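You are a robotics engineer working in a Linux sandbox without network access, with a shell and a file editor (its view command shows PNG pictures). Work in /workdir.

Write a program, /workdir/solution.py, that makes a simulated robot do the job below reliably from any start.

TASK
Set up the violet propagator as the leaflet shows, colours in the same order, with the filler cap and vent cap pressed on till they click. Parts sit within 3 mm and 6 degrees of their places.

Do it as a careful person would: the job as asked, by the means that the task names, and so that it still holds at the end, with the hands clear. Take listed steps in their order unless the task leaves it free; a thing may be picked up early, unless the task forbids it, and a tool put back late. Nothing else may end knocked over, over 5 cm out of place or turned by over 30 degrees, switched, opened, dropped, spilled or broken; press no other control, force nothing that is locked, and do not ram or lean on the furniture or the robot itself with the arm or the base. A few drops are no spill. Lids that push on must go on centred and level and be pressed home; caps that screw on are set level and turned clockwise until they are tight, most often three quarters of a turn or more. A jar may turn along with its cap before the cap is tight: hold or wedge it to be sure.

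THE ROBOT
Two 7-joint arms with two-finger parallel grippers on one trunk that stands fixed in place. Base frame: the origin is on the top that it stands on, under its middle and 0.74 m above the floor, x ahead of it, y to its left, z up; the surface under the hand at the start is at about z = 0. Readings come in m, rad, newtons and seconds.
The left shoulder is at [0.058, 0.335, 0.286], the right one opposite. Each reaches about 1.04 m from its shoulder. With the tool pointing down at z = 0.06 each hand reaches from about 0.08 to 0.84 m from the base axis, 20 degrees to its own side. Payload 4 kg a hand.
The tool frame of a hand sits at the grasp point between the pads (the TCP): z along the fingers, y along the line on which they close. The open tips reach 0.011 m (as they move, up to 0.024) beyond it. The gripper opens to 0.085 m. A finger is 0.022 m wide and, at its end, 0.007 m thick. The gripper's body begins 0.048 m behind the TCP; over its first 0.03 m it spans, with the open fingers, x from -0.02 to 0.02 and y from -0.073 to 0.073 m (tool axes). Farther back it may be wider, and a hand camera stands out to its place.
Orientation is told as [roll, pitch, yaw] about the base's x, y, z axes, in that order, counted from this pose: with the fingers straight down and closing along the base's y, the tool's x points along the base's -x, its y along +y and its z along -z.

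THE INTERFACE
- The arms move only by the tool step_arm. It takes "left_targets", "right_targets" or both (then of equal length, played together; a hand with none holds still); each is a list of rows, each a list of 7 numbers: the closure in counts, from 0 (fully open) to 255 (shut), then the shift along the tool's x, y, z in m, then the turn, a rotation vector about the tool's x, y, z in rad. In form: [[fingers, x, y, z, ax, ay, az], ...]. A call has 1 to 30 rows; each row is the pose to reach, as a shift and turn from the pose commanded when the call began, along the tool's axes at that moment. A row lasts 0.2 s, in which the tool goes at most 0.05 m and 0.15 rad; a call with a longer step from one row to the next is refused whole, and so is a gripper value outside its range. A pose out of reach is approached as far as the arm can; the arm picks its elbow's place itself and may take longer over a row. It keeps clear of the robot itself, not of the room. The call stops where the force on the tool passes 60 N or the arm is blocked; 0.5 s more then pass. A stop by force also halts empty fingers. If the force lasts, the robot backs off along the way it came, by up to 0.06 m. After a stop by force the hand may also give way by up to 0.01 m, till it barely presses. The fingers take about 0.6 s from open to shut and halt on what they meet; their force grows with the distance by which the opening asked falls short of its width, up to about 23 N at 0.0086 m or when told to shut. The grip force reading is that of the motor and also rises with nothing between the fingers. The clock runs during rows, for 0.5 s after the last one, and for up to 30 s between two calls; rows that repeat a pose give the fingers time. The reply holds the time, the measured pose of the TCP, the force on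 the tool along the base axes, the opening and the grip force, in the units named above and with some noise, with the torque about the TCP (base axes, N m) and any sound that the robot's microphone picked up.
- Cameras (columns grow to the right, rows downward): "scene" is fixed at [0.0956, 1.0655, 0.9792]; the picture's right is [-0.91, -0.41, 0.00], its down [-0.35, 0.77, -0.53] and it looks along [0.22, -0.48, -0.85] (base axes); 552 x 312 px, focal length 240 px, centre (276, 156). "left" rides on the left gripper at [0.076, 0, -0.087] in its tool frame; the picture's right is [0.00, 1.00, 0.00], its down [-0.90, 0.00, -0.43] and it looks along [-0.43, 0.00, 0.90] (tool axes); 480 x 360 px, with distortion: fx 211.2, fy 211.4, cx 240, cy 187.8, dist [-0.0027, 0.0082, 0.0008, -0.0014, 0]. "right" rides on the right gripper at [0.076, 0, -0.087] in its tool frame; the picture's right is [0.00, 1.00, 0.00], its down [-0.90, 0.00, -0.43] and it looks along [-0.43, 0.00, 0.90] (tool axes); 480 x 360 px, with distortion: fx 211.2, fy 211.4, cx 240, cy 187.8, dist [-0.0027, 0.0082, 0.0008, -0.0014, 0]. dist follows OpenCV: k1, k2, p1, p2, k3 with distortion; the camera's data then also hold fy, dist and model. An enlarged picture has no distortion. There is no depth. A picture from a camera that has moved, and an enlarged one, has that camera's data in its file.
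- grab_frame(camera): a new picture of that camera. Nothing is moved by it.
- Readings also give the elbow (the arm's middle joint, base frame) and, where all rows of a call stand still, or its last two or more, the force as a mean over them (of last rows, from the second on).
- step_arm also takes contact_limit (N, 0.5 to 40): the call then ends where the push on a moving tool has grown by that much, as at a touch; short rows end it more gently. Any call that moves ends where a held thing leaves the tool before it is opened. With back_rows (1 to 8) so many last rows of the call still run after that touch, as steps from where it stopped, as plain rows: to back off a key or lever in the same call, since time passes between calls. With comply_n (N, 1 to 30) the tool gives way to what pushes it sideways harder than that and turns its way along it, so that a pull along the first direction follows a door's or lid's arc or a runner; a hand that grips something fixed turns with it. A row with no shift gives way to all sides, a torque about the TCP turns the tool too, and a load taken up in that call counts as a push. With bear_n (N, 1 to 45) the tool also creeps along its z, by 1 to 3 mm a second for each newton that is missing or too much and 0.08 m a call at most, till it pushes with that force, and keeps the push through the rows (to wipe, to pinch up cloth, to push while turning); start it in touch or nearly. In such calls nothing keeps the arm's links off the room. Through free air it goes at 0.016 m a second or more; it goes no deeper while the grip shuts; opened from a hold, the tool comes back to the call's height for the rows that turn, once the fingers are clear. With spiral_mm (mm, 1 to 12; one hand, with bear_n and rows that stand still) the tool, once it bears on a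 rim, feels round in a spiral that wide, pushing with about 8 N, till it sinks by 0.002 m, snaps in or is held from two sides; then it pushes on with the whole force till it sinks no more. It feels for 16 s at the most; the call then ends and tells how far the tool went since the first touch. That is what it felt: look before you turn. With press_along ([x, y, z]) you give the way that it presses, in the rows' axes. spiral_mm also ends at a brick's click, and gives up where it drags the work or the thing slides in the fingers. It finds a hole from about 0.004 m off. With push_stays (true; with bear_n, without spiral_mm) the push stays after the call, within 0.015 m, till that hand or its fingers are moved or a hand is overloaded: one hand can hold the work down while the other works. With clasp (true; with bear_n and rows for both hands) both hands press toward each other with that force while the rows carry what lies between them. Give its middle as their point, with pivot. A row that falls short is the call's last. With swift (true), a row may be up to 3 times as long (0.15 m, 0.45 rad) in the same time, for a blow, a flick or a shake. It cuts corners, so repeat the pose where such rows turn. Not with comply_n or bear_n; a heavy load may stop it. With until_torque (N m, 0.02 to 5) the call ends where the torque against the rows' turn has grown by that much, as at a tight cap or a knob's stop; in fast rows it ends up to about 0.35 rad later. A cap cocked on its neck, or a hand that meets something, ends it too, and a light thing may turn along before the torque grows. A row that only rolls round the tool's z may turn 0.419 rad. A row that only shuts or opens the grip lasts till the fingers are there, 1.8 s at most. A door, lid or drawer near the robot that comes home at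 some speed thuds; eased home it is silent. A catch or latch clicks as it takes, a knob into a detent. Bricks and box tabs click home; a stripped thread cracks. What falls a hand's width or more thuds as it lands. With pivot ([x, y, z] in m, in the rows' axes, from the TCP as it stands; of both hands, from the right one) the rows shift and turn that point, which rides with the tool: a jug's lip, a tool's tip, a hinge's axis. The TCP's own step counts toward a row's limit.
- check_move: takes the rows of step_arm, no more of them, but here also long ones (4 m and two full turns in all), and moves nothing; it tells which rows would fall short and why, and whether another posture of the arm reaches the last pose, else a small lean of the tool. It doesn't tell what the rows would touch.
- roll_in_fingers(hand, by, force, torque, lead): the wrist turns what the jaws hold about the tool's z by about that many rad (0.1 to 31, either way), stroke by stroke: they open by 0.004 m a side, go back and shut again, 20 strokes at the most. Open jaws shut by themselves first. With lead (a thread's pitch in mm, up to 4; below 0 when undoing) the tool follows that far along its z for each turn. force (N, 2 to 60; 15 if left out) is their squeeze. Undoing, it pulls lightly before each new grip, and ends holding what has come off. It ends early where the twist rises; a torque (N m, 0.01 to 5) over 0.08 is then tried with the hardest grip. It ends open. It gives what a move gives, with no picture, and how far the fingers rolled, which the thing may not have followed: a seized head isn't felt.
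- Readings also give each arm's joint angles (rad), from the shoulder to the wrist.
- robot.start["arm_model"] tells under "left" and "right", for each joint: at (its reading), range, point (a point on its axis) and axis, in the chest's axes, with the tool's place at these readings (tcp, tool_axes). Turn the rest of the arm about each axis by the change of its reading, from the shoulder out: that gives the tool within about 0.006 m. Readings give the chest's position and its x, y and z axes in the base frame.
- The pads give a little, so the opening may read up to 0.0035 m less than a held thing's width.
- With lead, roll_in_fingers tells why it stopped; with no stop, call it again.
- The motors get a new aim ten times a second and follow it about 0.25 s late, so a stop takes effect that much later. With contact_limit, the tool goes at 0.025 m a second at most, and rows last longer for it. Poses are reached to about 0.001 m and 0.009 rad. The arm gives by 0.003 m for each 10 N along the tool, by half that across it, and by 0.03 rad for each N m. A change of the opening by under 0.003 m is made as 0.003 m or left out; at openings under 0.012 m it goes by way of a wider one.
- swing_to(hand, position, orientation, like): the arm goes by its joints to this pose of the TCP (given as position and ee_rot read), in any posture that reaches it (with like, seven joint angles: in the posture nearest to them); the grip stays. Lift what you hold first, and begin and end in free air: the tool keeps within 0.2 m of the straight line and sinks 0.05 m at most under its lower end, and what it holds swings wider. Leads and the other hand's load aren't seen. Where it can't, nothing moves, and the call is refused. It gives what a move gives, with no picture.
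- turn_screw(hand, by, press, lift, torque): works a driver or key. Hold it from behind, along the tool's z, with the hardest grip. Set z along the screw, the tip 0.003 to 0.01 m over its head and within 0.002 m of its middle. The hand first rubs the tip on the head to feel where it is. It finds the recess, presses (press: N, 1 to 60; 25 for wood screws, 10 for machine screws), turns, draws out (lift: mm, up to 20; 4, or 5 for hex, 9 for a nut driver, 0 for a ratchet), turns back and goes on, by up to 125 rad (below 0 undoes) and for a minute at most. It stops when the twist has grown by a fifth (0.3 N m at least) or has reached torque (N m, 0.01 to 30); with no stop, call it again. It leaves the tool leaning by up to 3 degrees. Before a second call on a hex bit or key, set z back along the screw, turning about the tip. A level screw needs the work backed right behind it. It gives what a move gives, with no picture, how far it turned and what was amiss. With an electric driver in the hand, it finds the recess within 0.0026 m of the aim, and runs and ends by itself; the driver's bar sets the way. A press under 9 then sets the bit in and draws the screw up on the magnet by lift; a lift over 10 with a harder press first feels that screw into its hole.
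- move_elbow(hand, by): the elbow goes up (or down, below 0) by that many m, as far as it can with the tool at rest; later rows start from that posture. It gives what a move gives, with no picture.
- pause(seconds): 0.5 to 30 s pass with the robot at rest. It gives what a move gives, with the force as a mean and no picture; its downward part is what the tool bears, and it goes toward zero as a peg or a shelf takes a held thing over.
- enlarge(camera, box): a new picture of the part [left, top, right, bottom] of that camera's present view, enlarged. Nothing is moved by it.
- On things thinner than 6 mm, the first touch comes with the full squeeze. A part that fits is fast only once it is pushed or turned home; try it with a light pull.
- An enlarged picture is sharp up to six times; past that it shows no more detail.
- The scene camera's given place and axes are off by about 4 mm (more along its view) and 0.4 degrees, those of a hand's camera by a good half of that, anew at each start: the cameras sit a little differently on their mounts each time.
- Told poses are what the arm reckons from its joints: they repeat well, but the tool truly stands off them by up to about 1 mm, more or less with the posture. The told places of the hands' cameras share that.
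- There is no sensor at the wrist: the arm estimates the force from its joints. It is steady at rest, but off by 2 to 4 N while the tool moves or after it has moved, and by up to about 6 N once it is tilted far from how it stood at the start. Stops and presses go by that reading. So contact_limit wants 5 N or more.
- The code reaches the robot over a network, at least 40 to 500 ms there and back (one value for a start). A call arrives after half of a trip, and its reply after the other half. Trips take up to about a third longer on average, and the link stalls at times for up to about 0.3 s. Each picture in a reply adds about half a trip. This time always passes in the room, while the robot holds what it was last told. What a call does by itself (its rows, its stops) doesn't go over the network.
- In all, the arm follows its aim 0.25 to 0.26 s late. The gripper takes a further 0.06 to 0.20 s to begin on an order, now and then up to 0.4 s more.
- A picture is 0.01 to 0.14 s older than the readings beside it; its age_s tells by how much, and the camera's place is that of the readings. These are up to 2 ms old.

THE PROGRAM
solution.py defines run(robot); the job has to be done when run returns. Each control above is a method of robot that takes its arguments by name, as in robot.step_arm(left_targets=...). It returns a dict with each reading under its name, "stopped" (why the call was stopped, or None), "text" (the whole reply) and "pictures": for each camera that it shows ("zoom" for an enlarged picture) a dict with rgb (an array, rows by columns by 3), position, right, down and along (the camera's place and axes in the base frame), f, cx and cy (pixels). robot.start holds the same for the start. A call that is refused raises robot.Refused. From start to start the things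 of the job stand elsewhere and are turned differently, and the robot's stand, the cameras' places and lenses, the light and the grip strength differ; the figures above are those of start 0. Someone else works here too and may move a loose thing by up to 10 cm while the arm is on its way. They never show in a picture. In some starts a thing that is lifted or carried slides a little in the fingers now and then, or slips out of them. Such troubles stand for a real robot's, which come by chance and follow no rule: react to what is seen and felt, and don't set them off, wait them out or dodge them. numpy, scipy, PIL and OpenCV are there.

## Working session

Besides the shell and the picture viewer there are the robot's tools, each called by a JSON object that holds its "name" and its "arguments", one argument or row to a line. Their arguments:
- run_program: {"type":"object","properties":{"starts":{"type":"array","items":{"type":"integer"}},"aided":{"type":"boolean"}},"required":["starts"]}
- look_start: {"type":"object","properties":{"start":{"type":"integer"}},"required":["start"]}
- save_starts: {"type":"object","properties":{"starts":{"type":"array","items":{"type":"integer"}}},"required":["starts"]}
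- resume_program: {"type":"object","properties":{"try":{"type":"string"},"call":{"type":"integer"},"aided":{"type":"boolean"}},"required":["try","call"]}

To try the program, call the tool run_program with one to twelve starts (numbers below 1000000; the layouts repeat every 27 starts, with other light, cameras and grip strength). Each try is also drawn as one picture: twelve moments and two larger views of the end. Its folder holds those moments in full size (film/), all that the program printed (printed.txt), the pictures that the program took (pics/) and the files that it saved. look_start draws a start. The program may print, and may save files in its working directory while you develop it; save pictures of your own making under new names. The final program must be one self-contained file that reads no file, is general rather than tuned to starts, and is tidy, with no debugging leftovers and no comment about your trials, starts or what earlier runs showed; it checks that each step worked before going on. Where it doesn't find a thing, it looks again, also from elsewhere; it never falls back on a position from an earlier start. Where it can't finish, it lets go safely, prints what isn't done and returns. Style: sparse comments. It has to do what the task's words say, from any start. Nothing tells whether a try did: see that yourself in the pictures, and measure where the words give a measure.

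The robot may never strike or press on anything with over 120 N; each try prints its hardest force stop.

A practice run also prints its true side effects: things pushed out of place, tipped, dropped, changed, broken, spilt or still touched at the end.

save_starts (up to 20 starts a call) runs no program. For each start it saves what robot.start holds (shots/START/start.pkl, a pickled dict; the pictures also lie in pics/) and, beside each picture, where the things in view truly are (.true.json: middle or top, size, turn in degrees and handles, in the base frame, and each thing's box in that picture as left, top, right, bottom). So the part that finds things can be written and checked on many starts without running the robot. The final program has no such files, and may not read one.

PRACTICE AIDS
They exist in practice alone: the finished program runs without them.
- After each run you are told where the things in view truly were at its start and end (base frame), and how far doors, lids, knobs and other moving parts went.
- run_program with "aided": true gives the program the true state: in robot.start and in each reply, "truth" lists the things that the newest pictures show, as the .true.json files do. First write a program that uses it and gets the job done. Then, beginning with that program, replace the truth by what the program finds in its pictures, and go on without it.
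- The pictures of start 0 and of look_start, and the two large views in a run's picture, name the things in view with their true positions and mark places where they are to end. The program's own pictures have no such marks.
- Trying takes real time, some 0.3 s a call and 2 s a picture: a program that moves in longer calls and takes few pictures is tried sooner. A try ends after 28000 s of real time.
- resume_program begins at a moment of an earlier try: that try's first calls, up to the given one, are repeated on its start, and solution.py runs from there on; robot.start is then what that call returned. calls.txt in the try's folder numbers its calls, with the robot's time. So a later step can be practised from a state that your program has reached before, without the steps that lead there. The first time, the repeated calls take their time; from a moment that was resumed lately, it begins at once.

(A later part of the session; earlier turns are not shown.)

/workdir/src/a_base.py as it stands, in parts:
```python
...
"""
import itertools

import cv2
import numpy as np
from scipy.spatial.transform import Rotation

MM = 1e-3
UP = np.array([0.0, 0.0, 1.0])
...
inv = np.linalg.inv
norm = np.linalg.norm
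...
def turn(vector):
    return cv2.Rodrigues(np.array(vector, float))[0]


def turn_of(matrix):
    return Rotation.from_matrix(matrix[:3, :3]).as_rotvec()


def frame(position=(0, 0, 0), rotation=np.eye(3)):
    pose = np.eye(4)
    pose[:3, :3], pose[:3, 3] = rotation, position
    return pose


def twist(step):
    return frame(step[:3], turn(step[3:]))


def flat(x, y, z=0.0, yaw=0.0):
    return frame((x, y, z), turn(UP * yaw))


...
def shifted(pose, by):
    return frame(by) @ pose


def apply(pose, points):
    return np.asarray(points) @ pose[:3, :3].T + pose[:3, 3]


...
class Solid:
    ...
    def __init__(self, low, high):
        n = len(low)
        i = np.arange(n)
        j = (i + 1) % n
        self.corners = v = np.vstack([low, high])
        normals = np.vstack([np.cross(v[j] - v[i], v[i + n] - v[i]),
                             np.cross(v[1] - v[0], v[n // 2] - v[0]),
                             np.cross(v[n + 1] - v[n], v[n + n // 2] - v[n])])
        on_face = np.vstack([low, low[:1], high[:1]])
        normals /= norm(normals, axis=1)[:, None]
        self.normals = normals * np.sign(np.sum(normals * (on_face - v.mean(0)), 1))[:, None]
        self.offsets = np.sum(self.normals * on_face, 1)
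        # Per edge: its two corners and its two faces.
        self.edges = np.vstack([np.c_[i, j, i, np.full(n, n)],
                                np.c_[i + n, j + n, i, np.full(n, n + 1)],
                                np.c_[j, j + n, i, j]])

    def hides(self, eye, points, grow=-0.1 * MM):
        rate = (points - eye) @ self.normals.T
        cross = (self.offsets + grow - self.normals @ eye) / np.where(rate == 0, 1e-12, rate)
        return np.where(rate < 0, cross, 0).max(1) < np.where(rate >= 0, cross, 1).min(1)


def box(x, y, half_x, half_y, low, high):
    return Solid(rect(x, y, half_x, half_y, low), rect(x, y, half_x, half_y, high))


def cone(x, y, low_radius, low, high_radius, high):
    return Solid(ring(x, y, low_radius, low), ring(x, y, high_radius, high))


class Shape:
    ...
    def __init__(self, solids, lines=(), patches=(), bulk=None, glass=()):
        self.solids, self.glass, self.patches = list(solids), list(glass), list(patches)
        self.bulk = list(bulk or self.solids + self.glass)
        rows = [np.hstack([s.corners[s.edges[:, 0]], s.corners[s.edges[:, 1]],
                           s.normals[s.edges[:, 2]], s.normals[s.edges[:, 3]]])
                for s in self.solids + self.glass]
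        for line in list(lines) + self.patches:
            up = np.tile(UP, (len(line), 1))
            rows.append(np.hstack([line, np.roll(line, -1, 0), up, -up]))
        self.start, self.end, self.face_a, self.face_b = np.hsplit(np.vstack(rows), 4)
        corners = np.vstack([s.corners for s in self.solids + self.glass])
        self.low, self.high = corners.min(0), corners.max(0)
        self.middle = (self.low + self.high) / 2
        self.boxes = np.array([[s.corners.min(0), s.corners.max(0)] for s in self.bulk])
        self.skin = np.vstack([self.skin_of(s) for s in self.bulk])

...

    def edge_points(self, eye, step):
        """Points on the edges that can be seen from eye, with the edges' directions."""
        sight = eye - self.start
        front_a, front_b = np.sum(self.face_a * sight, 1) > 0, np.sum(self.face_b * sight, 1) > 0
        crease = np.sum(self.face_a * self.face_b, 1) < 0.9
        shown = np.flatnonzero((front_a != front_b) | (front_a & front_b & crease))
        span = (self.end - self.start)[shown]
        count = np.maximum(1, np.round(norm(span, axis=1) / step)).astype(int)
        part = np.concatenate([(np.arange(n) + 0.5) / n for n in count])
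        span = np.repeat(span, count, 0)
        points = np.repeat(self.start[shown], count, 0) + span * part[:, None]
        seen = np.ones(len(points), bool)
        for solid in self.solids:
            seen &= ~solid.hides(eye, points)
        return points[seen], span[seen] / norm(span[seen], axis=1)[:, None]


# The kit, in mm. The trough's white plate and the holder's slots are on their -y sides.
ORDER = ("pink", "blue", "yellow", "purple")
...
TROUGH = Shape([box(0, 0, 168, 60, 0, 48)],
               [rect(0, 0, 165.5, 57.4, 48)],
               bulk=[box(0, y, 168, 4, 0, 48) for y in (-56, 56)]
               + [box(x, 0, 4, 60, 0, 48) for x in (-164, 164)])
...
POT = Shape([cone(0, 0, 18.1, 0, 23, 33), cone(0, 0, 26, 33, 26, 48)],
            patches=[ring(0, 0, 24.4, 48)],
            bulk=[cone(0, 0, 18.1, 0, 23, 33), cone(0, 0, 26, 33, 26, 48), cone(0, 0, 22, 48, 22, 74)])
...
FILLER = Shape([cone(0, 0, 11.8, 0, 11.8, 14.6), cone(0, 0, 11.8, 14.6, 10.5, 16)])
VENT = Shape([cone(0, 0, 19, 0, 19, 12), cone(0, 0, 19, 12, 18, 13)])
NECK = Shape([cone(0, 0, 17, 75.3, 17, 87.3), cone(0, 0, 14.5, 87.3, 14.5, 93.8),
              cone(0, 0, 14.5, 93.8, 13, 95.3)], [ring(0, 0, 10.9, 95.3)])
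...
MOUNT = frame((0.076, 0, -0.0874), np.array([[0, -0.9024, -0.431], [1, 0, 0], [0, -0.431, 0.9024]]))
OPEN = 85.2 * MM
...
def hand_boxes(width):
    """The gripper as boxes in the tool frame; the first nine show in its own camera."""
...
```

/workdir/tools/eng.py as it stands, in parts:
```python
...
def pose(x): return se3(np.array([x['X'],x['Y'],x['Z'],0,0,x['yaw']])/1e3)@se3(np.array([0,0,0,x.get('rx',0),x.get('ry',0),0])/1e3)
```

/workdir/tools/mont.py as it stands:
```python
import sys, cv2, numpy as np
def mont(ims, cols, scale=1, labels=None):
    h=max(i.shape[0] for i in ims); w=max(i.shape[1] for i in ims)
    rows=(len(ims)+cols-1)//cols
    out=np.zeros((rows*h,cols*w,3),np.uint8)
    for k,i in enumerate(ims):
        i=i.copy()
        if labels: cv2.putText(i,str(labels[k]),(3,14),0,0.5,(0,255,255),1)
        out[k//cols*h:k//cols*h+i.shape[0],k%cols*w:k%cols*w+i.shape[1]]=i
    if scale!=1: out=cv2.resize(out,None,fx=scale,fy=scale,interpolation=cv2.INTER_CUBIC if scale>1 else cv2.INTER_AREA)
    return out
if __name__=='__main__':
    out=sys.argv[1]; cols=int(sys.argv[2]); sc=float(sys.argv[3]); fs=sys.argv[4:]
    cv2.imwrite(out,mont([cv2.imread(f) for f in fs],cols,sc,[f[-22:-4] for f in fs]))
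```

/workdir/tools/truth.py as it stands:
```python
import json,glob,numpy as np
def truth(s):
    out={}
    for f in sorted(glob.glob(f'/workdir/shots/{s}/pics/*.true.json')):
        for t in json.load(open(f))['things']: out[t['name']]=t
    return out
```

View /workdir/v/lay.png

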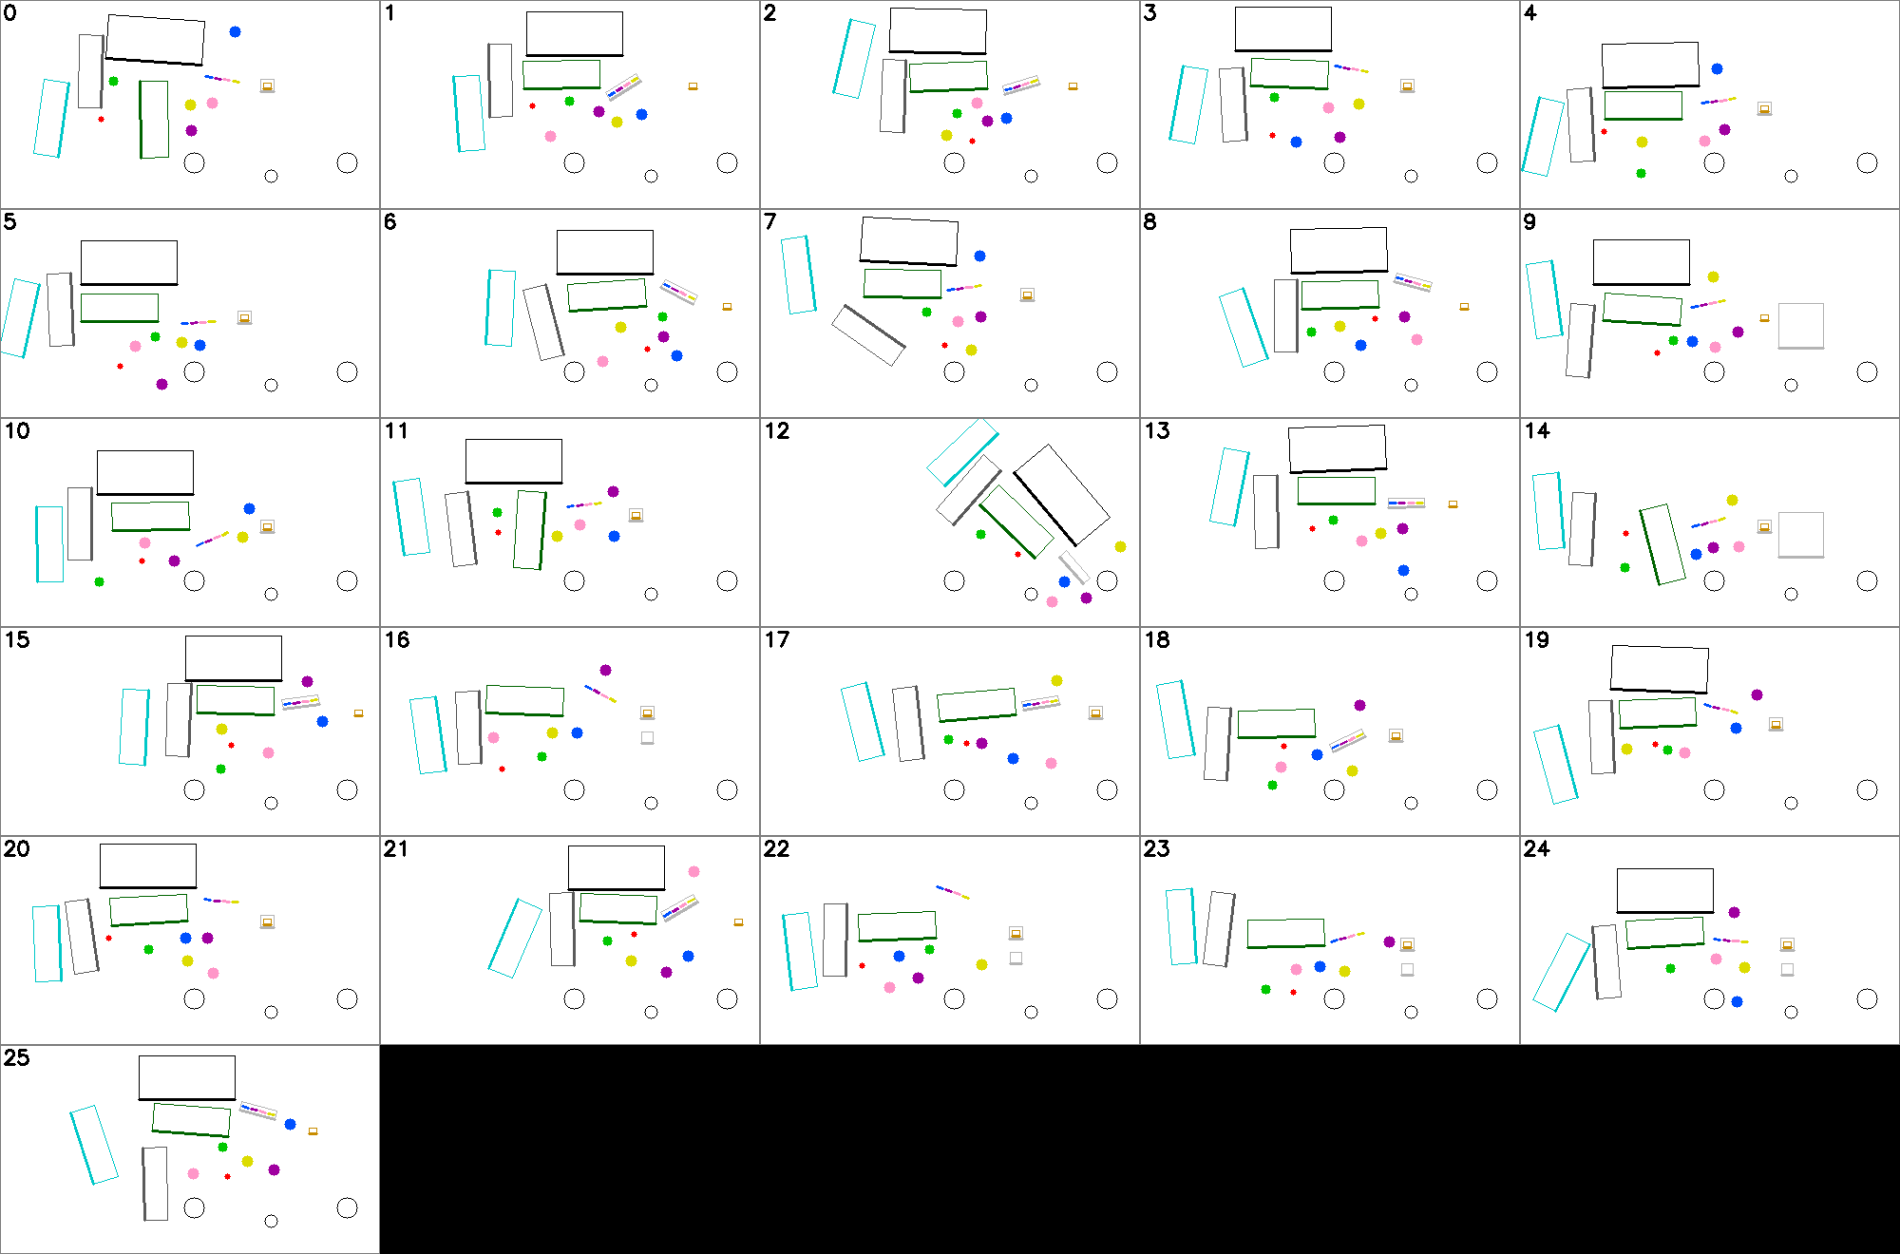

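```bash
cd /workdir && cat > tools/off.py <<'E'
import sys,pickle,glob,os
sys.path.insert(0,'/workdir/tools')
from truth import truth
from mont import mont
for f in sorted(glob.glob('/workdir/src/[a-f]_*.py')): exec(compile(open(f).read(),f,'exec'),globals())
SURV=[0,4,7,9,12,16,21,23,24,25]
NAMES={'trough':'water trough','holder':'pot holder','dome':'clear dome','filler cap':'filler cap','vent cap':'vent cap',**{c+' pot':c+' pot' for c in ORDER},**{c+' label':c+' plant label' for c in ORDER}}
def tpose(t): return flat(*t['centre'][:2],t['foot_top_z'][0],np.radians(t['yaw']))
def survey(s): return pickle.load(open(glob.glob(f'/workdir/runs/*_start{s}/survey.pkl')[-1],'rb'))
E
python3 - <<'E'
exec(open('tools/off.py').read())
import matplotlib
E
python3 - <<'E'
exec(open('tools/off.py').read())
ims=[]
for s in SURV[1:]:
    m,c,log=survey(s)
    ims+= [log[2]['rgb'][...,::-1],log[7]['rgb'][...,::-1]] if s!=12 else []
cv2.imwrite('v/a.png',mont(ims,4,1))
print(m['left']['range'], m['right']['range'])
print({k:v for k,v in log[0].items() if k!='rgb'})
E
```

```text
[[-3.05433, 3.05433], [-2.19911, 2.19911], [-3.05433, 3.05433], [0.03491, 2.53073], [-3.05433, 3.05433], [-2.04204, 2.04204], [-3.05433, 3.05433]] [[-3.05433, 3.05433], [-2.19911, 2.19911], [-3.05433, 3.05433], [0.03491, 2.53073], [-3.05433, 3.05433], [-2.04204, 2.04204], [-3.05433, 3.05433]]
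{'position': array([ 0.2351, -0.0464,  0.4389]), 'right': array([-0.9062, -0.4229, -0.0035]), 'down': array([-0.3626,  0.7726,  0.5212]), 'along': array([-0.2178,  0.4736, -0.8534]), 'f': 210.9, 'cx': 238.9, 'cy': 187.1, 'age_s': 0.083, 'hand': 'left', 'joints': {'left': [1.044, 0.12, -0.105, 1.566, 0.016, 1.559, -0.014], 'right': [0.014, -0.209, 0.012, 1.581, 0.003, 1.773, 1.571]}}Traceback (most recent call last):
  File "<stdin>", line 2, in <module>
ModuleNotFoundError: No module named 'matplotlib'
```

View /workdir/v/a.png

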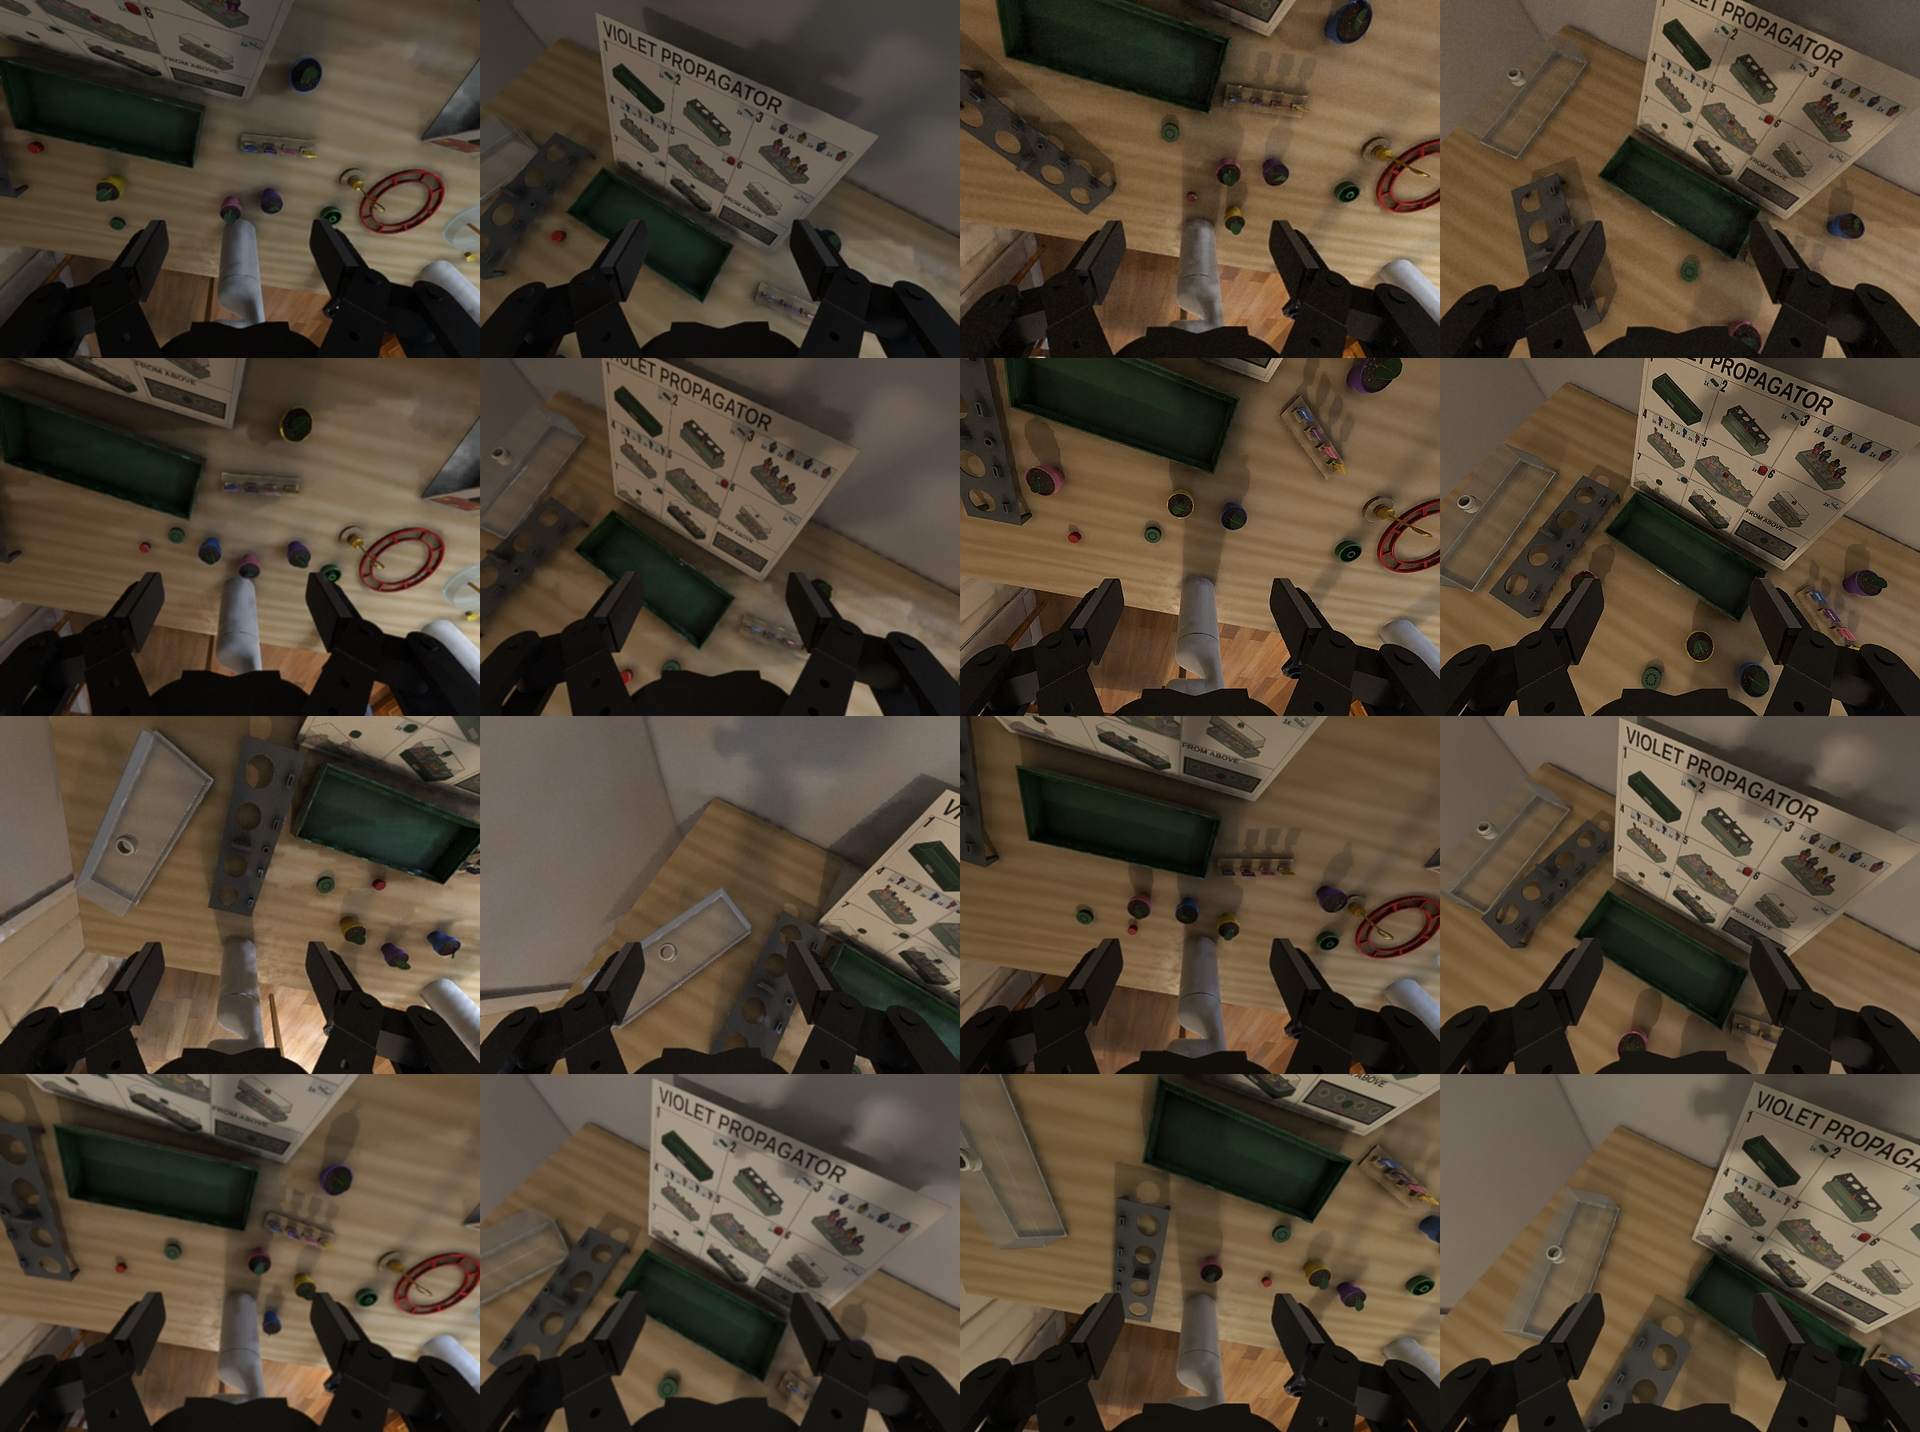

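```bash
cd /workdir && cat > src/c_sight.py <<'E'


# ---------------------------------------------------------------- pictures

def camera_pose(picture):
    axes = np.column_stack([picture["right"], picture["down"], picture["along"]])
    return frame(picture["position"], Rotation.from_matrix(axes).as_matrix())


class View:
    def __init__(self, picture, fix, width):
        self.rgb = np.asarray(picture["rgb"], np.float32)
        self.size = np.array(self.rgb.shape[1::-1])
        self.f, self.centre = picture["f"], np.array([picture["cx"], picture["cy"]]) - 0.5
        self.told = camera_pose(picture)
        self.tool = self.told @ inv(MOUNT)
        self.pose = self.told @ fix
        self.tint = np.log(cv2.GaussianBlur(self.rgb, (0, 0), 0.6 + self.f / 1500) + 3)
        self.hidden = self.paint([box(*(b.mean(0)[:2] / MM), *((b[1] - b[0])[:2] / MM / 2), *(b[:, 2] / MM))
                                  for b in hand_boxes(width)[:9]], self.tool, 3 * MM)

    @property
    def eye(self):
        return self.pose[:3, 3]

    def project(self, points):
        local = (points - self.eye) @ self.pose[:3, :3]
        return local[..., :2] / np.maximum(local[..., 2:], 5 * MM) * self.f + self.centre

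    def ground(self, pixels, z):
        rays = np.c_[(pixels - self.centre) / self.f, np.ones(len(pixels))] @ self.pose[:3, :3].T
        return self.eye + rays * (z - self.eye[2]) / np.minimum(rays[:, 2:], -0.05)

    def paint(self, solids, pose, grow=0.0):
        mask = np.zeros(self.rgb.shape[:2], np.uint8)
        for solid in solids:
            corners = solid.corners + grow * np.sign(solid.corners - solid.corners.mean(0))
            pixels = np.clip(self.project(apply(pose, corners)), -2e4, 2e4)
            cv2.fillConvexPoly(mask, cv2.convexHull(np.round(pixels * 8).astype(np.int32)), 1, shift=3)
        return mask > 0
E
cat > tools/stats.py <<'E'
exec(open('tools/off.py').read())
S={}
def add(k,s,v,m,ref):
    m=m&~v.hidden
    if m.sum(): S.setdefault(k,{}).setdefault(s,[]).append(v.tint[m]-ref)
def er(m,k=1): return cv2.erode(m.astype(np.uint8),np.ones((2*k+1,)*2,np.uint8))>0
for s in SURV:
    m,c,log=survey(s); T=truth(s); V=[View(p,np.eye(4),OPEN) for p in log]
    P={k:tpose(T[n]) for k,n in NAMES.items() if n in T}
    g=np.mgrid[0.1:0.45:0.01,0.1:0.7:0.01].reshape(2,-1).T; g=np.c_[g,0*g[:,0]]
    px=[]
    for v in V:
        u=np.round(v.project(g)).astype(int); ok=((u>=0)&(u<v.size)).all(1); u=u[ok]; u=u[~v.hidden[u[:,1],u[:,0]]]; px.append(v.tint[u[:,1],u[:,0]])
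    px=np.vstack(px); px=px[px[:,0]-px[:,2]>0.2]; ref=np.median(px,0); print(s,np.exp(ref).round(),(ref[0]-ref[1]).round(2),(ref[2]-ref[1]).round(2))
    S.setdefault('table',{})[s]=[px-ref]
    for v in V:
        if v.eye[2]>0.46: continue
        add('trough',s,v,er(v.paint(TROUGH.solids,P['trough']),3),ref)
        add('holder',s,v,er(v.paint([box(0,-30,155,18,39,40)],P['holder'])),ref)
        add('vent',s,v,er(v.paint(VENT.solids,P['vent cap']),2),ref)
        add('filler',s,v,er(v.paint(FILLER.solids,P['filler cap']),2),ref)
        for c in ORDER:
            p=P[c+' pot']
            if norm(p[:2,3]-(.058,.335))<.17: continue
            add(c,s,v,er(v.paint(POT.solids,p)&~v.paint([cone(0,0,25,47,25,48),cone(0,0,20,48,20,74)],p)),ref)
            add('soil',s,v,v.paint([cone(0,0,18,47,18,48)],p),ref)
    for v in V:
        add('neck',s,v,er(v.paint(NECK.solids,P['dome'])),ref)
for k,d in S.items():
    print(k)
    rows=[]
    for s,l in d.items():
        a=np.vstack(l); f=np.c_[a[:,0]-a[:,1],a[:,2]-a[:,1],a.mean(1)]
        rows.append(np.percentile(f,[15,50,85],axis=0))
    rows=np.array(rows)
    for j,n in enumerate(('r-g','b-g','lum')): print('  ',n,'lo15 %.2f'%rows[:,0,j].min(),'med',rows[:,1,j].round(2),'hi85 %.2f'%rows[:,2,j].max())
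E
python3 tools/stats.py
```

```text
0 [97. 76. 51.] 0.25 -0.39
4 [94. 82. 65.] 0.13 -0.23
7 [113.  88.  58.] 0.26 -0.41
9 [106.  88.  69.] 0.18 -0.25
12 [124.  96.  68.] 0.25 -0.35
16 [114.  90.  60.] 0.25 -0.4
21 [113.  92.  67.] 0.2 -0.32
23 [98. 77. 53.] 0.24 -0.37
24 [110.  90.  65.] 0.2 -0.32Traceback (most recent call last):
  File "/workdir/tools/stats.py", line 21, in <module>
    add('filler',s,v,er(v.paint(FILLER.solids,P['filler cap']),2),ref)
                                              ~^^^^^^^^^^^^^^
KeyError: 'filler cap'
```

```bash
cd /workdir && python3 - <<'E'
import re
s=open('tools/truth.py').read()
s=s.replace("for f in sorted(glob.glob(f'/workdir/shots/{s}/pics/*.true.json')):","for f in sorted(glob.glob(f'/workdir/shots/{s%27+27}/pics/*.true.json'))+sorted(glob.glob(f'/workdir/shots/{s%27}/pics/*.true.json')):")
open('tools/truth.py','w').write(s)
s=open('tools/stats.py').read()
s=s.replace("        add('filler'","        if 'filler cap' in P: add('filler'").replace("p=P[c+' pot']","p=P.get(c+' pot',flat(.058,.335))")
open('tools/stats.py','w').write(s)
E
python3 tools/stats.py | tail -42; python3 - <<'E'
exec(open('/workdir/tools/off.py').read())
for s in range(26):
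    T=truth(s); print(s,[k for k,n in NAMES.items() if n not in T], 'propagator leaflet' in T,end='; ')
E
```

```text
   b-g lo15 -0.09 med [ 0.01  0.    0.02  0.01  0.    0.02 -0.01  0.    0.02  0.03] hi85 0.13
   lum lo15 -0.86 med [-0. -0. -0. -0. -0. -0.  0. -0. -0. -0.] hi85 0.31
trough
   r-g lo15 -0.76 med [-0.54 -0.61 -0.55 -0.56 -0.53 -0.53 -0.54 -0.54 -0.55 -0.54] hi85 -0.41
   b-g lo15 -0.38 med [-0.06 -0.14 -0.08 -0.2   0.01 -0.11 -0.01 -0.1  -0.06 -0.03] hi85 0.14
   lum lo15 -1.95 med [-0.97 -1.31 -1.11 -1.4  -1.08 -1.28 -0.97 -1.09 -1.09 -1.18] hi85 -0.64
holder
   r-g lo15 -0.20 med [-0.17 -0.11 -0.15 -0.09 -0.18 -0.15 -0.14 -0.16 -0.16 -0.19] hi85 -0.07
   b-g lo15 0.14 med [0.29 0.2  0.26 0.16 0.29 0.26 0.25 0.24 0.26 0.33] hi85 0.34
   lum lo15 -1.18 med [-0.56 -0.93 -0.56 -0.88 -0.62 -0.62 -0.65 -0.58 -0.55 -0.45] hi85 -0.32
pink
   r-g lo15 0.06 med [0.45 0.41 0.28 0.47 0.44 0.45 0.43] hi85 0.52
   b-g lo15 0.16 med [0.4  0.43 0.32 0.43 0.32 0.35 0.38] hi85 0.58
   lum lo15 -1.01 med [-0.47 -0.42 -0.8  -0.41 -0.44 -0.45 -0.59] hi85 -0.04
soil
   r-g lo15 -0.52 med [-0.09 -0.17 -0.07 -0.15 -0.09 -0.04 -0.09 -0.06 -0.07 -0.17] hi85 0.06
   b-g lo15 -0.34 med [ 0.   -0.04  0.11 -0.02  0.21  0.08  0.1   0.09  0.07  0.11] hi85 0.34
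   lum lo15 -1.62 med [-1.11 -1.19 -1.04 -1.29 -0.95 -1.23 -1.   -1.   -1.13 -0.89] hi85 -0.71
blue
   r-g lo15 -0.59 med [-0.47 -0.46 -0.44 -0.23 -0.43 -0.39 -0.38] hi85 -0.07
   b-g lo15 0.20 med [0.74 0.67 0.7  0.51 0.7  0.67 0.63] hi85 0.89
   lum lo15 -1.41 med [-0.51 -0.94 -0.68 -1.02 -0.96 -0.8  -0.81] hi85 -0.12
yellow
   r-g lo15 -0.00 med [0.07 0.02 0.09 0.09 0.12 0.08 0.07] hi85 0.16
   b-g lo15 -1.45 med [-1.01 -1.06 -1.04 -1.12 -0.78 -0.82 -0.89] hi85 -0.32
   lum lo15 -1.16 med [-0.74 -0.63 -0.76 -0.87 -0.89 -0.52 -0.79] hi85 -0.22
vent
   r-g lo15 -0.57 med [-0.54 -0.44 -0.51 -0.45 -0.47 -0.46 -0.44 -0.44 -0.46 -0.51] hi85 -0.31
   b-g lo15 -0.13 med [-0.08 -0.07  0.01  0.   -0.01  0.05 -0.05 -0.04  0.03  0.05] hi85 0.19
   lum lo15 -1.14 med [-0.8  -0.87 -0.61 -0.67 -0.99 -0.67 -0.71 -0.59 -0.55 -0.7 ] hi85 -0.36
filler
   r-g lo15 0.36 med [1.07 1.24 0.81 0.61 0.94 0.96 0.81 0.96 0.8 ] hi85 1.36
   b-g lo15 -0.23 med [ 0.09 -0.03  0.18  0.16  0.13  0.15  0.13  0.14  0.18] hi85 0.38
   lum lo15 -1.42 med [-0.69 -1.09 -0.77 -0.47 -0.68 -0.6  -0.62 -0.45 -0.66] hi85 -0.20
neck
   r-g lo15 -0.17 med [-0.15 -0.09 -0.14 -0.07 -0.15 -0.14 -0.09 -0.14 -0.13 -0.16] hi85 -0.05
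   b-g lo15 0.05 med [0.21 0.13 0.19 0.08 0.19 0.19 0.14 0.17 0.18 0.23] hi85 0.25
   lum lo15 -0.63 med [ 0.1  -0.13  0.1  -0.13  0.07  0.08  0.01  0.22  0.08  0.14] hi85 0.43
purple
   r-g lo15 0.02 med [0.21 0.2  0.21 0.33 0.23 0.27 0.27 0.2 ] hi85 0.39
   b-g lo15 0.20 med [0.82 0.81 0.64 0.9  0.74 0.66 0.8  0.78] hi85 1.01
   lum lo15 -1.24 med [-0.59 -0.63 -0.87 -0.83 -0.86 -0.91 -0.76 -0.9 ] hi85 -0.21
0 [] True; 1 [] True; 2 [] True; 3 [] True; 4 [] True; 5 [] True; 6 [] True; 7 [] True; 8 [] True; 9 [] True; 10 [] True; 11 [] True; 12 ['pink label', 'blue label', 'yellow label', 'purple label'] True; 13 [] True; 14 [] False; 15 [] True; 16 [] False; 17 [] False; 18 [] False; 19 [] True; 20 [] True; 21 [] True; 22 [] False; 23 [] False; 24 ['filler cap'] True; 25 [] True; 
```

```bash
cd /workdir && python3 - <<'E'
s=open('src/a_base.py').read()
old=s[s.index("    def edge_points(self, eye, step):"):s.index("# The kit, in mm.")]
new='''    def edge_points(self, eye, step):
        """Points on the edges that face eye, with the edges' directions."""
        sight = eye - self.start
        front_a, front_b = np.sum(self.face_a * sight, 1) > 0, np.sum(self.face_b * sight, 1) > 0
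        crease = np.sum(self.face_a * self.face_b, 1) < 0.9
        shown = np.flatnonzero((front_a != front_b) | (front_a & front_b & crease))
        span = (self.end - self.start)[shown]
        count = np.maximum(1, np.round(norm(span, axis=1) / step)).astype(int)
        part = np.concatenate([(np.arange(n) + 0.5) / n for n in count])
        span = np.repeat(span, count, 0)
        points = np.repeat(self.start[shown], count, 0) + span * part[:, None]
        return points, span / norm(span, axis=1)[:, None]


'''
s=s.replace(old,new)
open('src/a_base.py','w').write(s)
E
cat > src/c_sight.py <<'E'


# ---------------------------------------------------------------- pictures

# Colours as log(red / green) and log(blue / green), counted from those of the table.
PALETTE = (("wood", 0, 0), ("wood", 0.1, -0.2), ("grey", -0.13, 0.22), ("grey", -0.18, 0.36),
           ("green", -0.45, -0.03), ("green", -0.5, -0.45), ("green", -0.65, 0.15),
           ("blue", -0.38, 0.6), ("blue", -0.55, 0.9), ("purple", 0.2, 0.66), ("purple", 0.38, 1.0),
           ("pink", 0.27, 0.32), ("pink", 0.5, 0.45), ("red", 0.58, 0.03), ("red", 1.0, 0.15),
           ("yellow", 0.05, -0.7))


def camera_pose(picture):
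    axes = np.column_stack([picture["right"], picture["down"], picture["along"]])
    return frame(picture["position"], Rotation.from_matrix(axes).as_matrix())


def solid_of(corners):
    (x, y, _), (half_x, half_y, _) = corners.mean(0) / MM, (corners[1] - corners[0]) / 2 / MM
    return box(x, y, half_x, half_y, *corners[:, 2] / MM)


class Camera:
    """What has been learnt about a hand's camera: its seat and the table's colour in it."""

    def __init__(self):
        self.fix, self.table, self.calibrated = np.eye(4), None, False

    def learn_table(self, views, spots):
        tints = np.vstack([v.at(v.tint, spots[v.shows(spots)]) for v in views])
        self.table = np.median(tints[tints[:, 0] - tints[:, 2] > 0.15], 0)


class View:
    def __init__(self, picture, camera, width):
        rgb = np.asarray(picture["rgb"], np.float32)
        self.camera, self.size = camera, np.array(rgb.shape[1::-1])
        self.f, self.centre = picture["f"], np.array([picture["cx"], picture["cy"]]) - 0.5
        self.told = camera_pose(picture)
        self.tool = self.told @ inv(MOUNT)
        self.hand = [solid_of(corners) for corners in hand_boxes(width)[:9]]
        self.tint = np.log(cv2.GaussianBlur(rgb, (0, 0), 0.5 + self.f / 1200) + 3)
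        self.tone = cv2.GaussianBlur(np.sqrt(rgb + 4), (0, 0), 1.0)

    @property
    def pose(self):
        return self.told @ self.camera.fix

    @property
    def eye(self):
        return self.pose[:3, 3]

    @cached_property
    def open(self):
        return ~self.paint(self.hand, self.tool, 3 * MM)

    @cached_property
    def colours(self):
        tint = self.tint - self.camera.table
        red, blue = tint[..., 0] - tint[..., 1], tint[..., 2] - tint[..., 1]
        nearest = np.argmin([(red - r) ** 2 + (blue - b) ** 2 for _, r, b in PALETTE], 0)
        names = np.array([entry[0] for entry in PALETTE])
        masks = {name: (names == name)[nearest] for name in names}
        light = tint.mean(2)
        masks["white"] = masks["grey"] & (light > -0.35)
        masks["grey"] &= light < -0.1
        return masks

    def project(self, points):
        pose = self.pose
        local = (points - pose[:3, 3]) @ pose[:3, :3]
        return local[..., :2] / np.maximum(local[..., 2:], 5 * MM) * self.f + self.centre

    def ground(self, pixels, z):
        rays = np.c_[(pixels - self.centre) / self.f, np.ones(len(pixels))] @ self.pose[:3, :3].T
        return self.eye + rays * (z - self.eye[2]) / np.minimum(rays[:, 2:], -0.05)

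    def at(self, image, points):
        column, row = np.round(self.project(points)).astype(int).T
        return image[row, column]

    def frames(self, points, border=4):
        pixels = self.project(points)
        return ((pixels > border) & (pixels < self.size - 1 - border)).all(-1)

    def shows(self, points, things=()):
        """Which points lie in the picture with neither the hand nor things before them."""
        shown = self.frames(points)
        for solids, pose, grow in [(self.hand, self.tool, 1.5 * MM)] + list(things):
            back = inv(pose)
            eye = apply(back, self.eye)
            for solid in solids:
                shown[shown] = ~solid.hides(eye, apply(back, points[shown]), grow)
        return shown

    def paint(self, solids, pose, grow=0.0):
        mask = np.zeros(self.size[::-1], np.uint8)
        for solid in solids:
            self.fill(mask, apply(pose, solid.corners + grow * solid.outward), 1)
        return mask > 0

    def fill(self, mask, corners, value):
        pixels = np.round(np.clip(self.project(corners), -2e4, 2e4) * 8).astype(np.int32)
        cv2.fillConvexPoly(mask, cv2.convexHull(pixels), value, shift=3)

    def edges_near(self, pixels, across, reach):
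        """For each pixel, the offset along across of the likeliest edge, and its strength."""
        steps = np.arange(-reach - 2, reach + 3)
        line = pixels[:, None] + across[:, None] * steps[:, None]
        along = (across[:, ::-1] * (-1, 1))[:, None]
        profile = sum(cv2.remap(self.tone, (line + along * side).astype(np.float32), None,
                                cv2.INTER_LINEAR, borderMode=cv2.BORDER_REPLICATE)
                      for side in (-2.5, 0, 2.5)) / 3
        slope = norm(profile[:, 2:] - profile[:, :-2], axis=2)
        before, here, after, steps = slope[:, :-2], slope[:, 1:-1], slope[:, 2:], steps[2:-2]
        score = here * ((here >= before) & (here > after)) * np.exp(-0.5 * (steps / (0.6 * reach)) ** 2)
        best = np.arange(len(pixels)), score.argmax(1)
        fine = 0.5 * (before - after)[best] / np.minimum((before - 2 * here + after)[best], -1e-6)
        return steps[best[1]] + np.clip(fine, -0.5, 0.5), here[best] * (score[best] > 0)


# ---------------------------------------------------------------- fitting shapes

class Fit:
    """A shape's pose, moved till its edges lie on those in the pictures."""

    def __init__(self, shape, pose, give, blockers=()):
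        self.shape, self.start, self.pose, self.blockers = shape, pose, pose, list(blockers)
        self.firmness = 1 / np.array(give, float) ** 2
        self.support, self.seen = 0.0, 0

    def measure(self, view, reach):
        """Misfits in m with their weights, and their slopes for the shape and for the camera."""
        distance = norm(apply(self.pose, self.shape.middle) - view.eye)
        step = max(4 * distance / view.f, 0.8 * MM)
        points, along = self.shape.edge_points(apply(inv(self.pose), view.eye), step)
        points, along = apply(self.pose, points), along @ self.pose[:3, :3].T
        shown = view.shows(points, [(self.shape.solids, self.pose, -0.1 * MM)] + self.blockers)
        if shown.sum() < 6:
            return None
        points, along = points[shown], along[shown]
        local = apply(inv(view.pose), points)
        plane = np.cross(local, along @ view.pose[:3, :3])
        plane /= norm(plane[:, :2], axis=1)[:, None] + 1e-12
        pixel = local[:, 2] / view.f
        span = max(2, int(np.ceil(reach / np.median(pixel))))
        offset, strength = view.edges_near(view.project(points), plane[:, :2], span)
        normal = plane @ view.pose[:3, :3].T
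        lever = points - apply(self.pose, self.shape.middle)
        return (offset * pixel, np.clip(2 * strength - 0.5, 0, 1), np.maximum(0.5 * pixel, 0.15 * MM),
                np.c_[normal, np.cross(lever, normal)], -np.c_[plane, np.cross(local, plane)])

    def strayed(self):
        middle = self.shape.middle
        return np.r_[apply(self.pose, middle) - apply(self.start, middle), turn_of(self.pose @ inv(self.start))]

    def move(self, step):
        middle = frame(apply(self.pose, self.shape.middle))
        self.pose = middle @ twist(step) @ inv(middle) @ self.pose


def settle(fits, views, reach, camera=None):
    """Runs the fits on the views; with camera, its seat on the hand is fitted too."""
    count = 6 * len(fits) + 6
    seat = np.repeat([3 * MM, 0.006], 3) if camera else np.full(6, 1e-9)
    firmness = np.concatenate([fit.firmness for fit in fits] + [1 / seat ** 2])
    for reach in list(np.geomspace(reach, 0.6 * MM, 5)) + [0.6 * MM]:
        rows = []
        for (k, fit), view in itertools.product(enumerate(fits), views):
            found = fit.measure(view, reach)
            if found:
                misfit, weight, blur, by_shape, by_camera = found
                slope = np.zeros((len(misfit), count))
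                slope[:, 6 * k:6 * k + 6], slope[:, -6:] = by_shape, by_camera
                share = np.full(len(misfit), min(1, 60 / len(misfit)))
                rows.append((misfit, weight, blur, share, slope, np.full(len(misfit), k)))
        if not rows:
            return fits
        misfit, weight, blur, share, slope, owner = map(np.concatenate, zip(*rows))
        off = np.concatenate([fit.strayed() for fit in fits]
                             + [np.r_[camera.fix[:3, 3], turn_of(camera.fix)] if camera else np.zeros(6)])
        step, scale = np.zeros(count), np.maximum(reach / 2.5, 1.5 * blur)
        for _ in range(8):
            trust = weight * share / (1 + ((misfit - slope @ step) / scale) ** 2) ** 2 / blur ** 2
            step = np.linalg.solve(slope.T @ (slope * trust[:, None]) + np.diag(firmness),
                                   slope.T @ (trust * misfit) - firmness * off)
        close = (np.abs(misfit - slope @ step) < 2.5 * blur) & (weight > 0.2)
        for k, fit in enumerate(fits):
            fit.move(step[6 * k:6 * k + 6])
            fit.seen = np.sum(owner == k)
            fit.support = np.sum(close[owner == k]) / max(fit.seen, 20)
        if camera:
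            camera.fix = camera.fix @ twist(step[-6:])
    return fits


def overlap(shape, colour, pose, views, ignored):
    """How well the shape's outline covers its colour: the share, and the pixels that agree."""
    both = either = 0
    for view, skip in zip(views, ignored):
        if not view.frames(apply(pose, shape.corners)).any():
            continue
        mask = np.zeros(view.size[::-1], np.uint8)
        view.fill(mask, apply(pose, shape.corners + 9 * MM * np.sign(shape.corners - shape.middle)), 1)
        x, y, w, h = cv2.boundingRect(mask)
        for solid in shape.solids:
            view.fill(mask, apply(pose, solid.corners), 2)
        for patch in shape.patches:
            if apply(inv(pose), view.eye)[2] > patch[0, 2]:
                view.fill(mask, apply(pose, patch), 1)
        window = np.s_[y:y + h, x:x + w]
        mask, match = mask[window] * ~skip[window], view.colours[colour][window]
        both += np.sum((mask == 2) & match)
        either += np.sum((mask == 2) | ((mask == 1) & match))
    return both / (either + 10), both


def climb(score, pose, stride, swing):
    """Shifts and turns pose on the table while its score grows."""
    best = score(pose)
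    while stride > 1.2 * MM:
        tries = [shifted(pose, stride * way) for way in np.array([[1, 0, 0], [-1, 0, 0], [0, 1, 0], [0, -1, 0]])]
        if swing:
            tries += [frame(pose[:3, 3], turn(UP * way * stride * swing) @ pose[:3, :3]) for way in (1, -1)]
        scores = [score(other) for other in tries]
        if max(scores) > best:
            best, pose = max(scores), tries[np.argmax(scores)]
        else:
            stride /= 2
    return best, pose


def blobs(view, mask, z):
    """Patches of a mask as they lie at height z: middle, direction and length."""
    mask = (mask & view.open).astype(np.uint8)
    count, labels = cv2.connectedComponents(cv2.dilate(mask, np.ones((3, 3), np.uint8)))
    labels *= mask
    for k in np.flatnonzero(np.bincount(labels.ravel(), minlength=count)[1:] >= 5) + 1:
        points = view.ground(np.argwhere(labels == k)[:, ::-1], z)[:, :2]
        middle, sides, angle = cv2.minAreaRect(points.astype(np.float32))
        yield np.array(middle), np.radians(angle + 90 * (sides[1] > sides[0])), max(sides)
E
python3 - <<'E'
s=open('/workdir/src/a_base.py').read()
s=s.replace("import itertools\n","import itertools\nfrom functools import cached_property\n")
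s=s.replace("        self.offsets = np.sum(self.normals * on_face, 1)\n","        self.offsets = np.sum(self.normals * on_face, 1)\n        self.outward = np.sign(v - v.mean(0))\n")
s=s.replace("""        corners = np.vstack([s.corners for s in self.solids + self.glass])
        self.low, self.high = corners.min(0), corners.max(0)""","""        corners = np.vstack([s.corners for s in self.solids + self.glass])
        self.corners = corners[ConvexHull(corners).vertices]
        self.low, self.high = corners.min(0), corners.max(0)""")
s=s.replace("from scipy.spatial.transform","from scipy.spatial import ConvexHull\nfrom scipy.spatial.transform")
open('/workdir/src/a_base.py','w').write(s)
E
cat >> tools/off.py <<'E'
def load_views(s):
    m,c,log=survey(s); cam=Camera(); V=[View(p,cam,OPEN) for p in log]
    g=np.mgrid[0.1:0.45:0.01,0.1:0.7:0.01].reshape(2,-1).T; cam.learn_table(V,np.c_[g,0*g[:,0]])
    return cam,V
def bgr(v,gain=None):
    a=(v.tone**2-4)[...,::-1]
    return np.clip(a*(gain or 140/np.percentile(a,75)),0,255).astype(np.uint8).copy()
def classes(v):
    im=np.zeros(v.tone.shape,np.uint8)
    for k,c in dict(wood=(60,90,120),grey=(90,90,90),white=(255,255,255),green=(0,160,0),blue=(255,60,0),purple=(200,0,130),pink=(200,150,255),red=(0,0,255),yellow=(0,255,255)).items(): im[v.colours[k]]=c
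    im[~v.open]//=4
    return im
def draw(v,fits,im=None):
    im=bgr(v) if im is None else im
    for f in fits:
        d=norm(f.pose[:3,3]-v.eye)
        p,a=f.shape.edge_points(apply(inv(f.pose),v.eye),max(5*d/v.f,.5*MM)); p=apply(f.pose,p)
        p=p[v.shows(p,[(f.shape.solids,f.pose,-.1*MM)]+f.blockers)]
        for u in v.project(p): cv2.circle(im,tuple(np.round(u*16).astype(int)),11,(255,255,0),-1,cv2.LINE_AA,4)
    return im
E
python3 - <<'E'
exec(open('/workdir/tools/off.py').read())
ims=[]
for s,ks in ((4,(1,2,6)),(9,(1,2,6)),(7,(1,2,6)),(21,(1,2,6))):
    cam,V=load_views(s); ims+=[classes(V[k]) for k in ks]
cv2.imwrite('/workdir/v/a.png',mont(ims,3,1))
E
```

```text
(no output)
```

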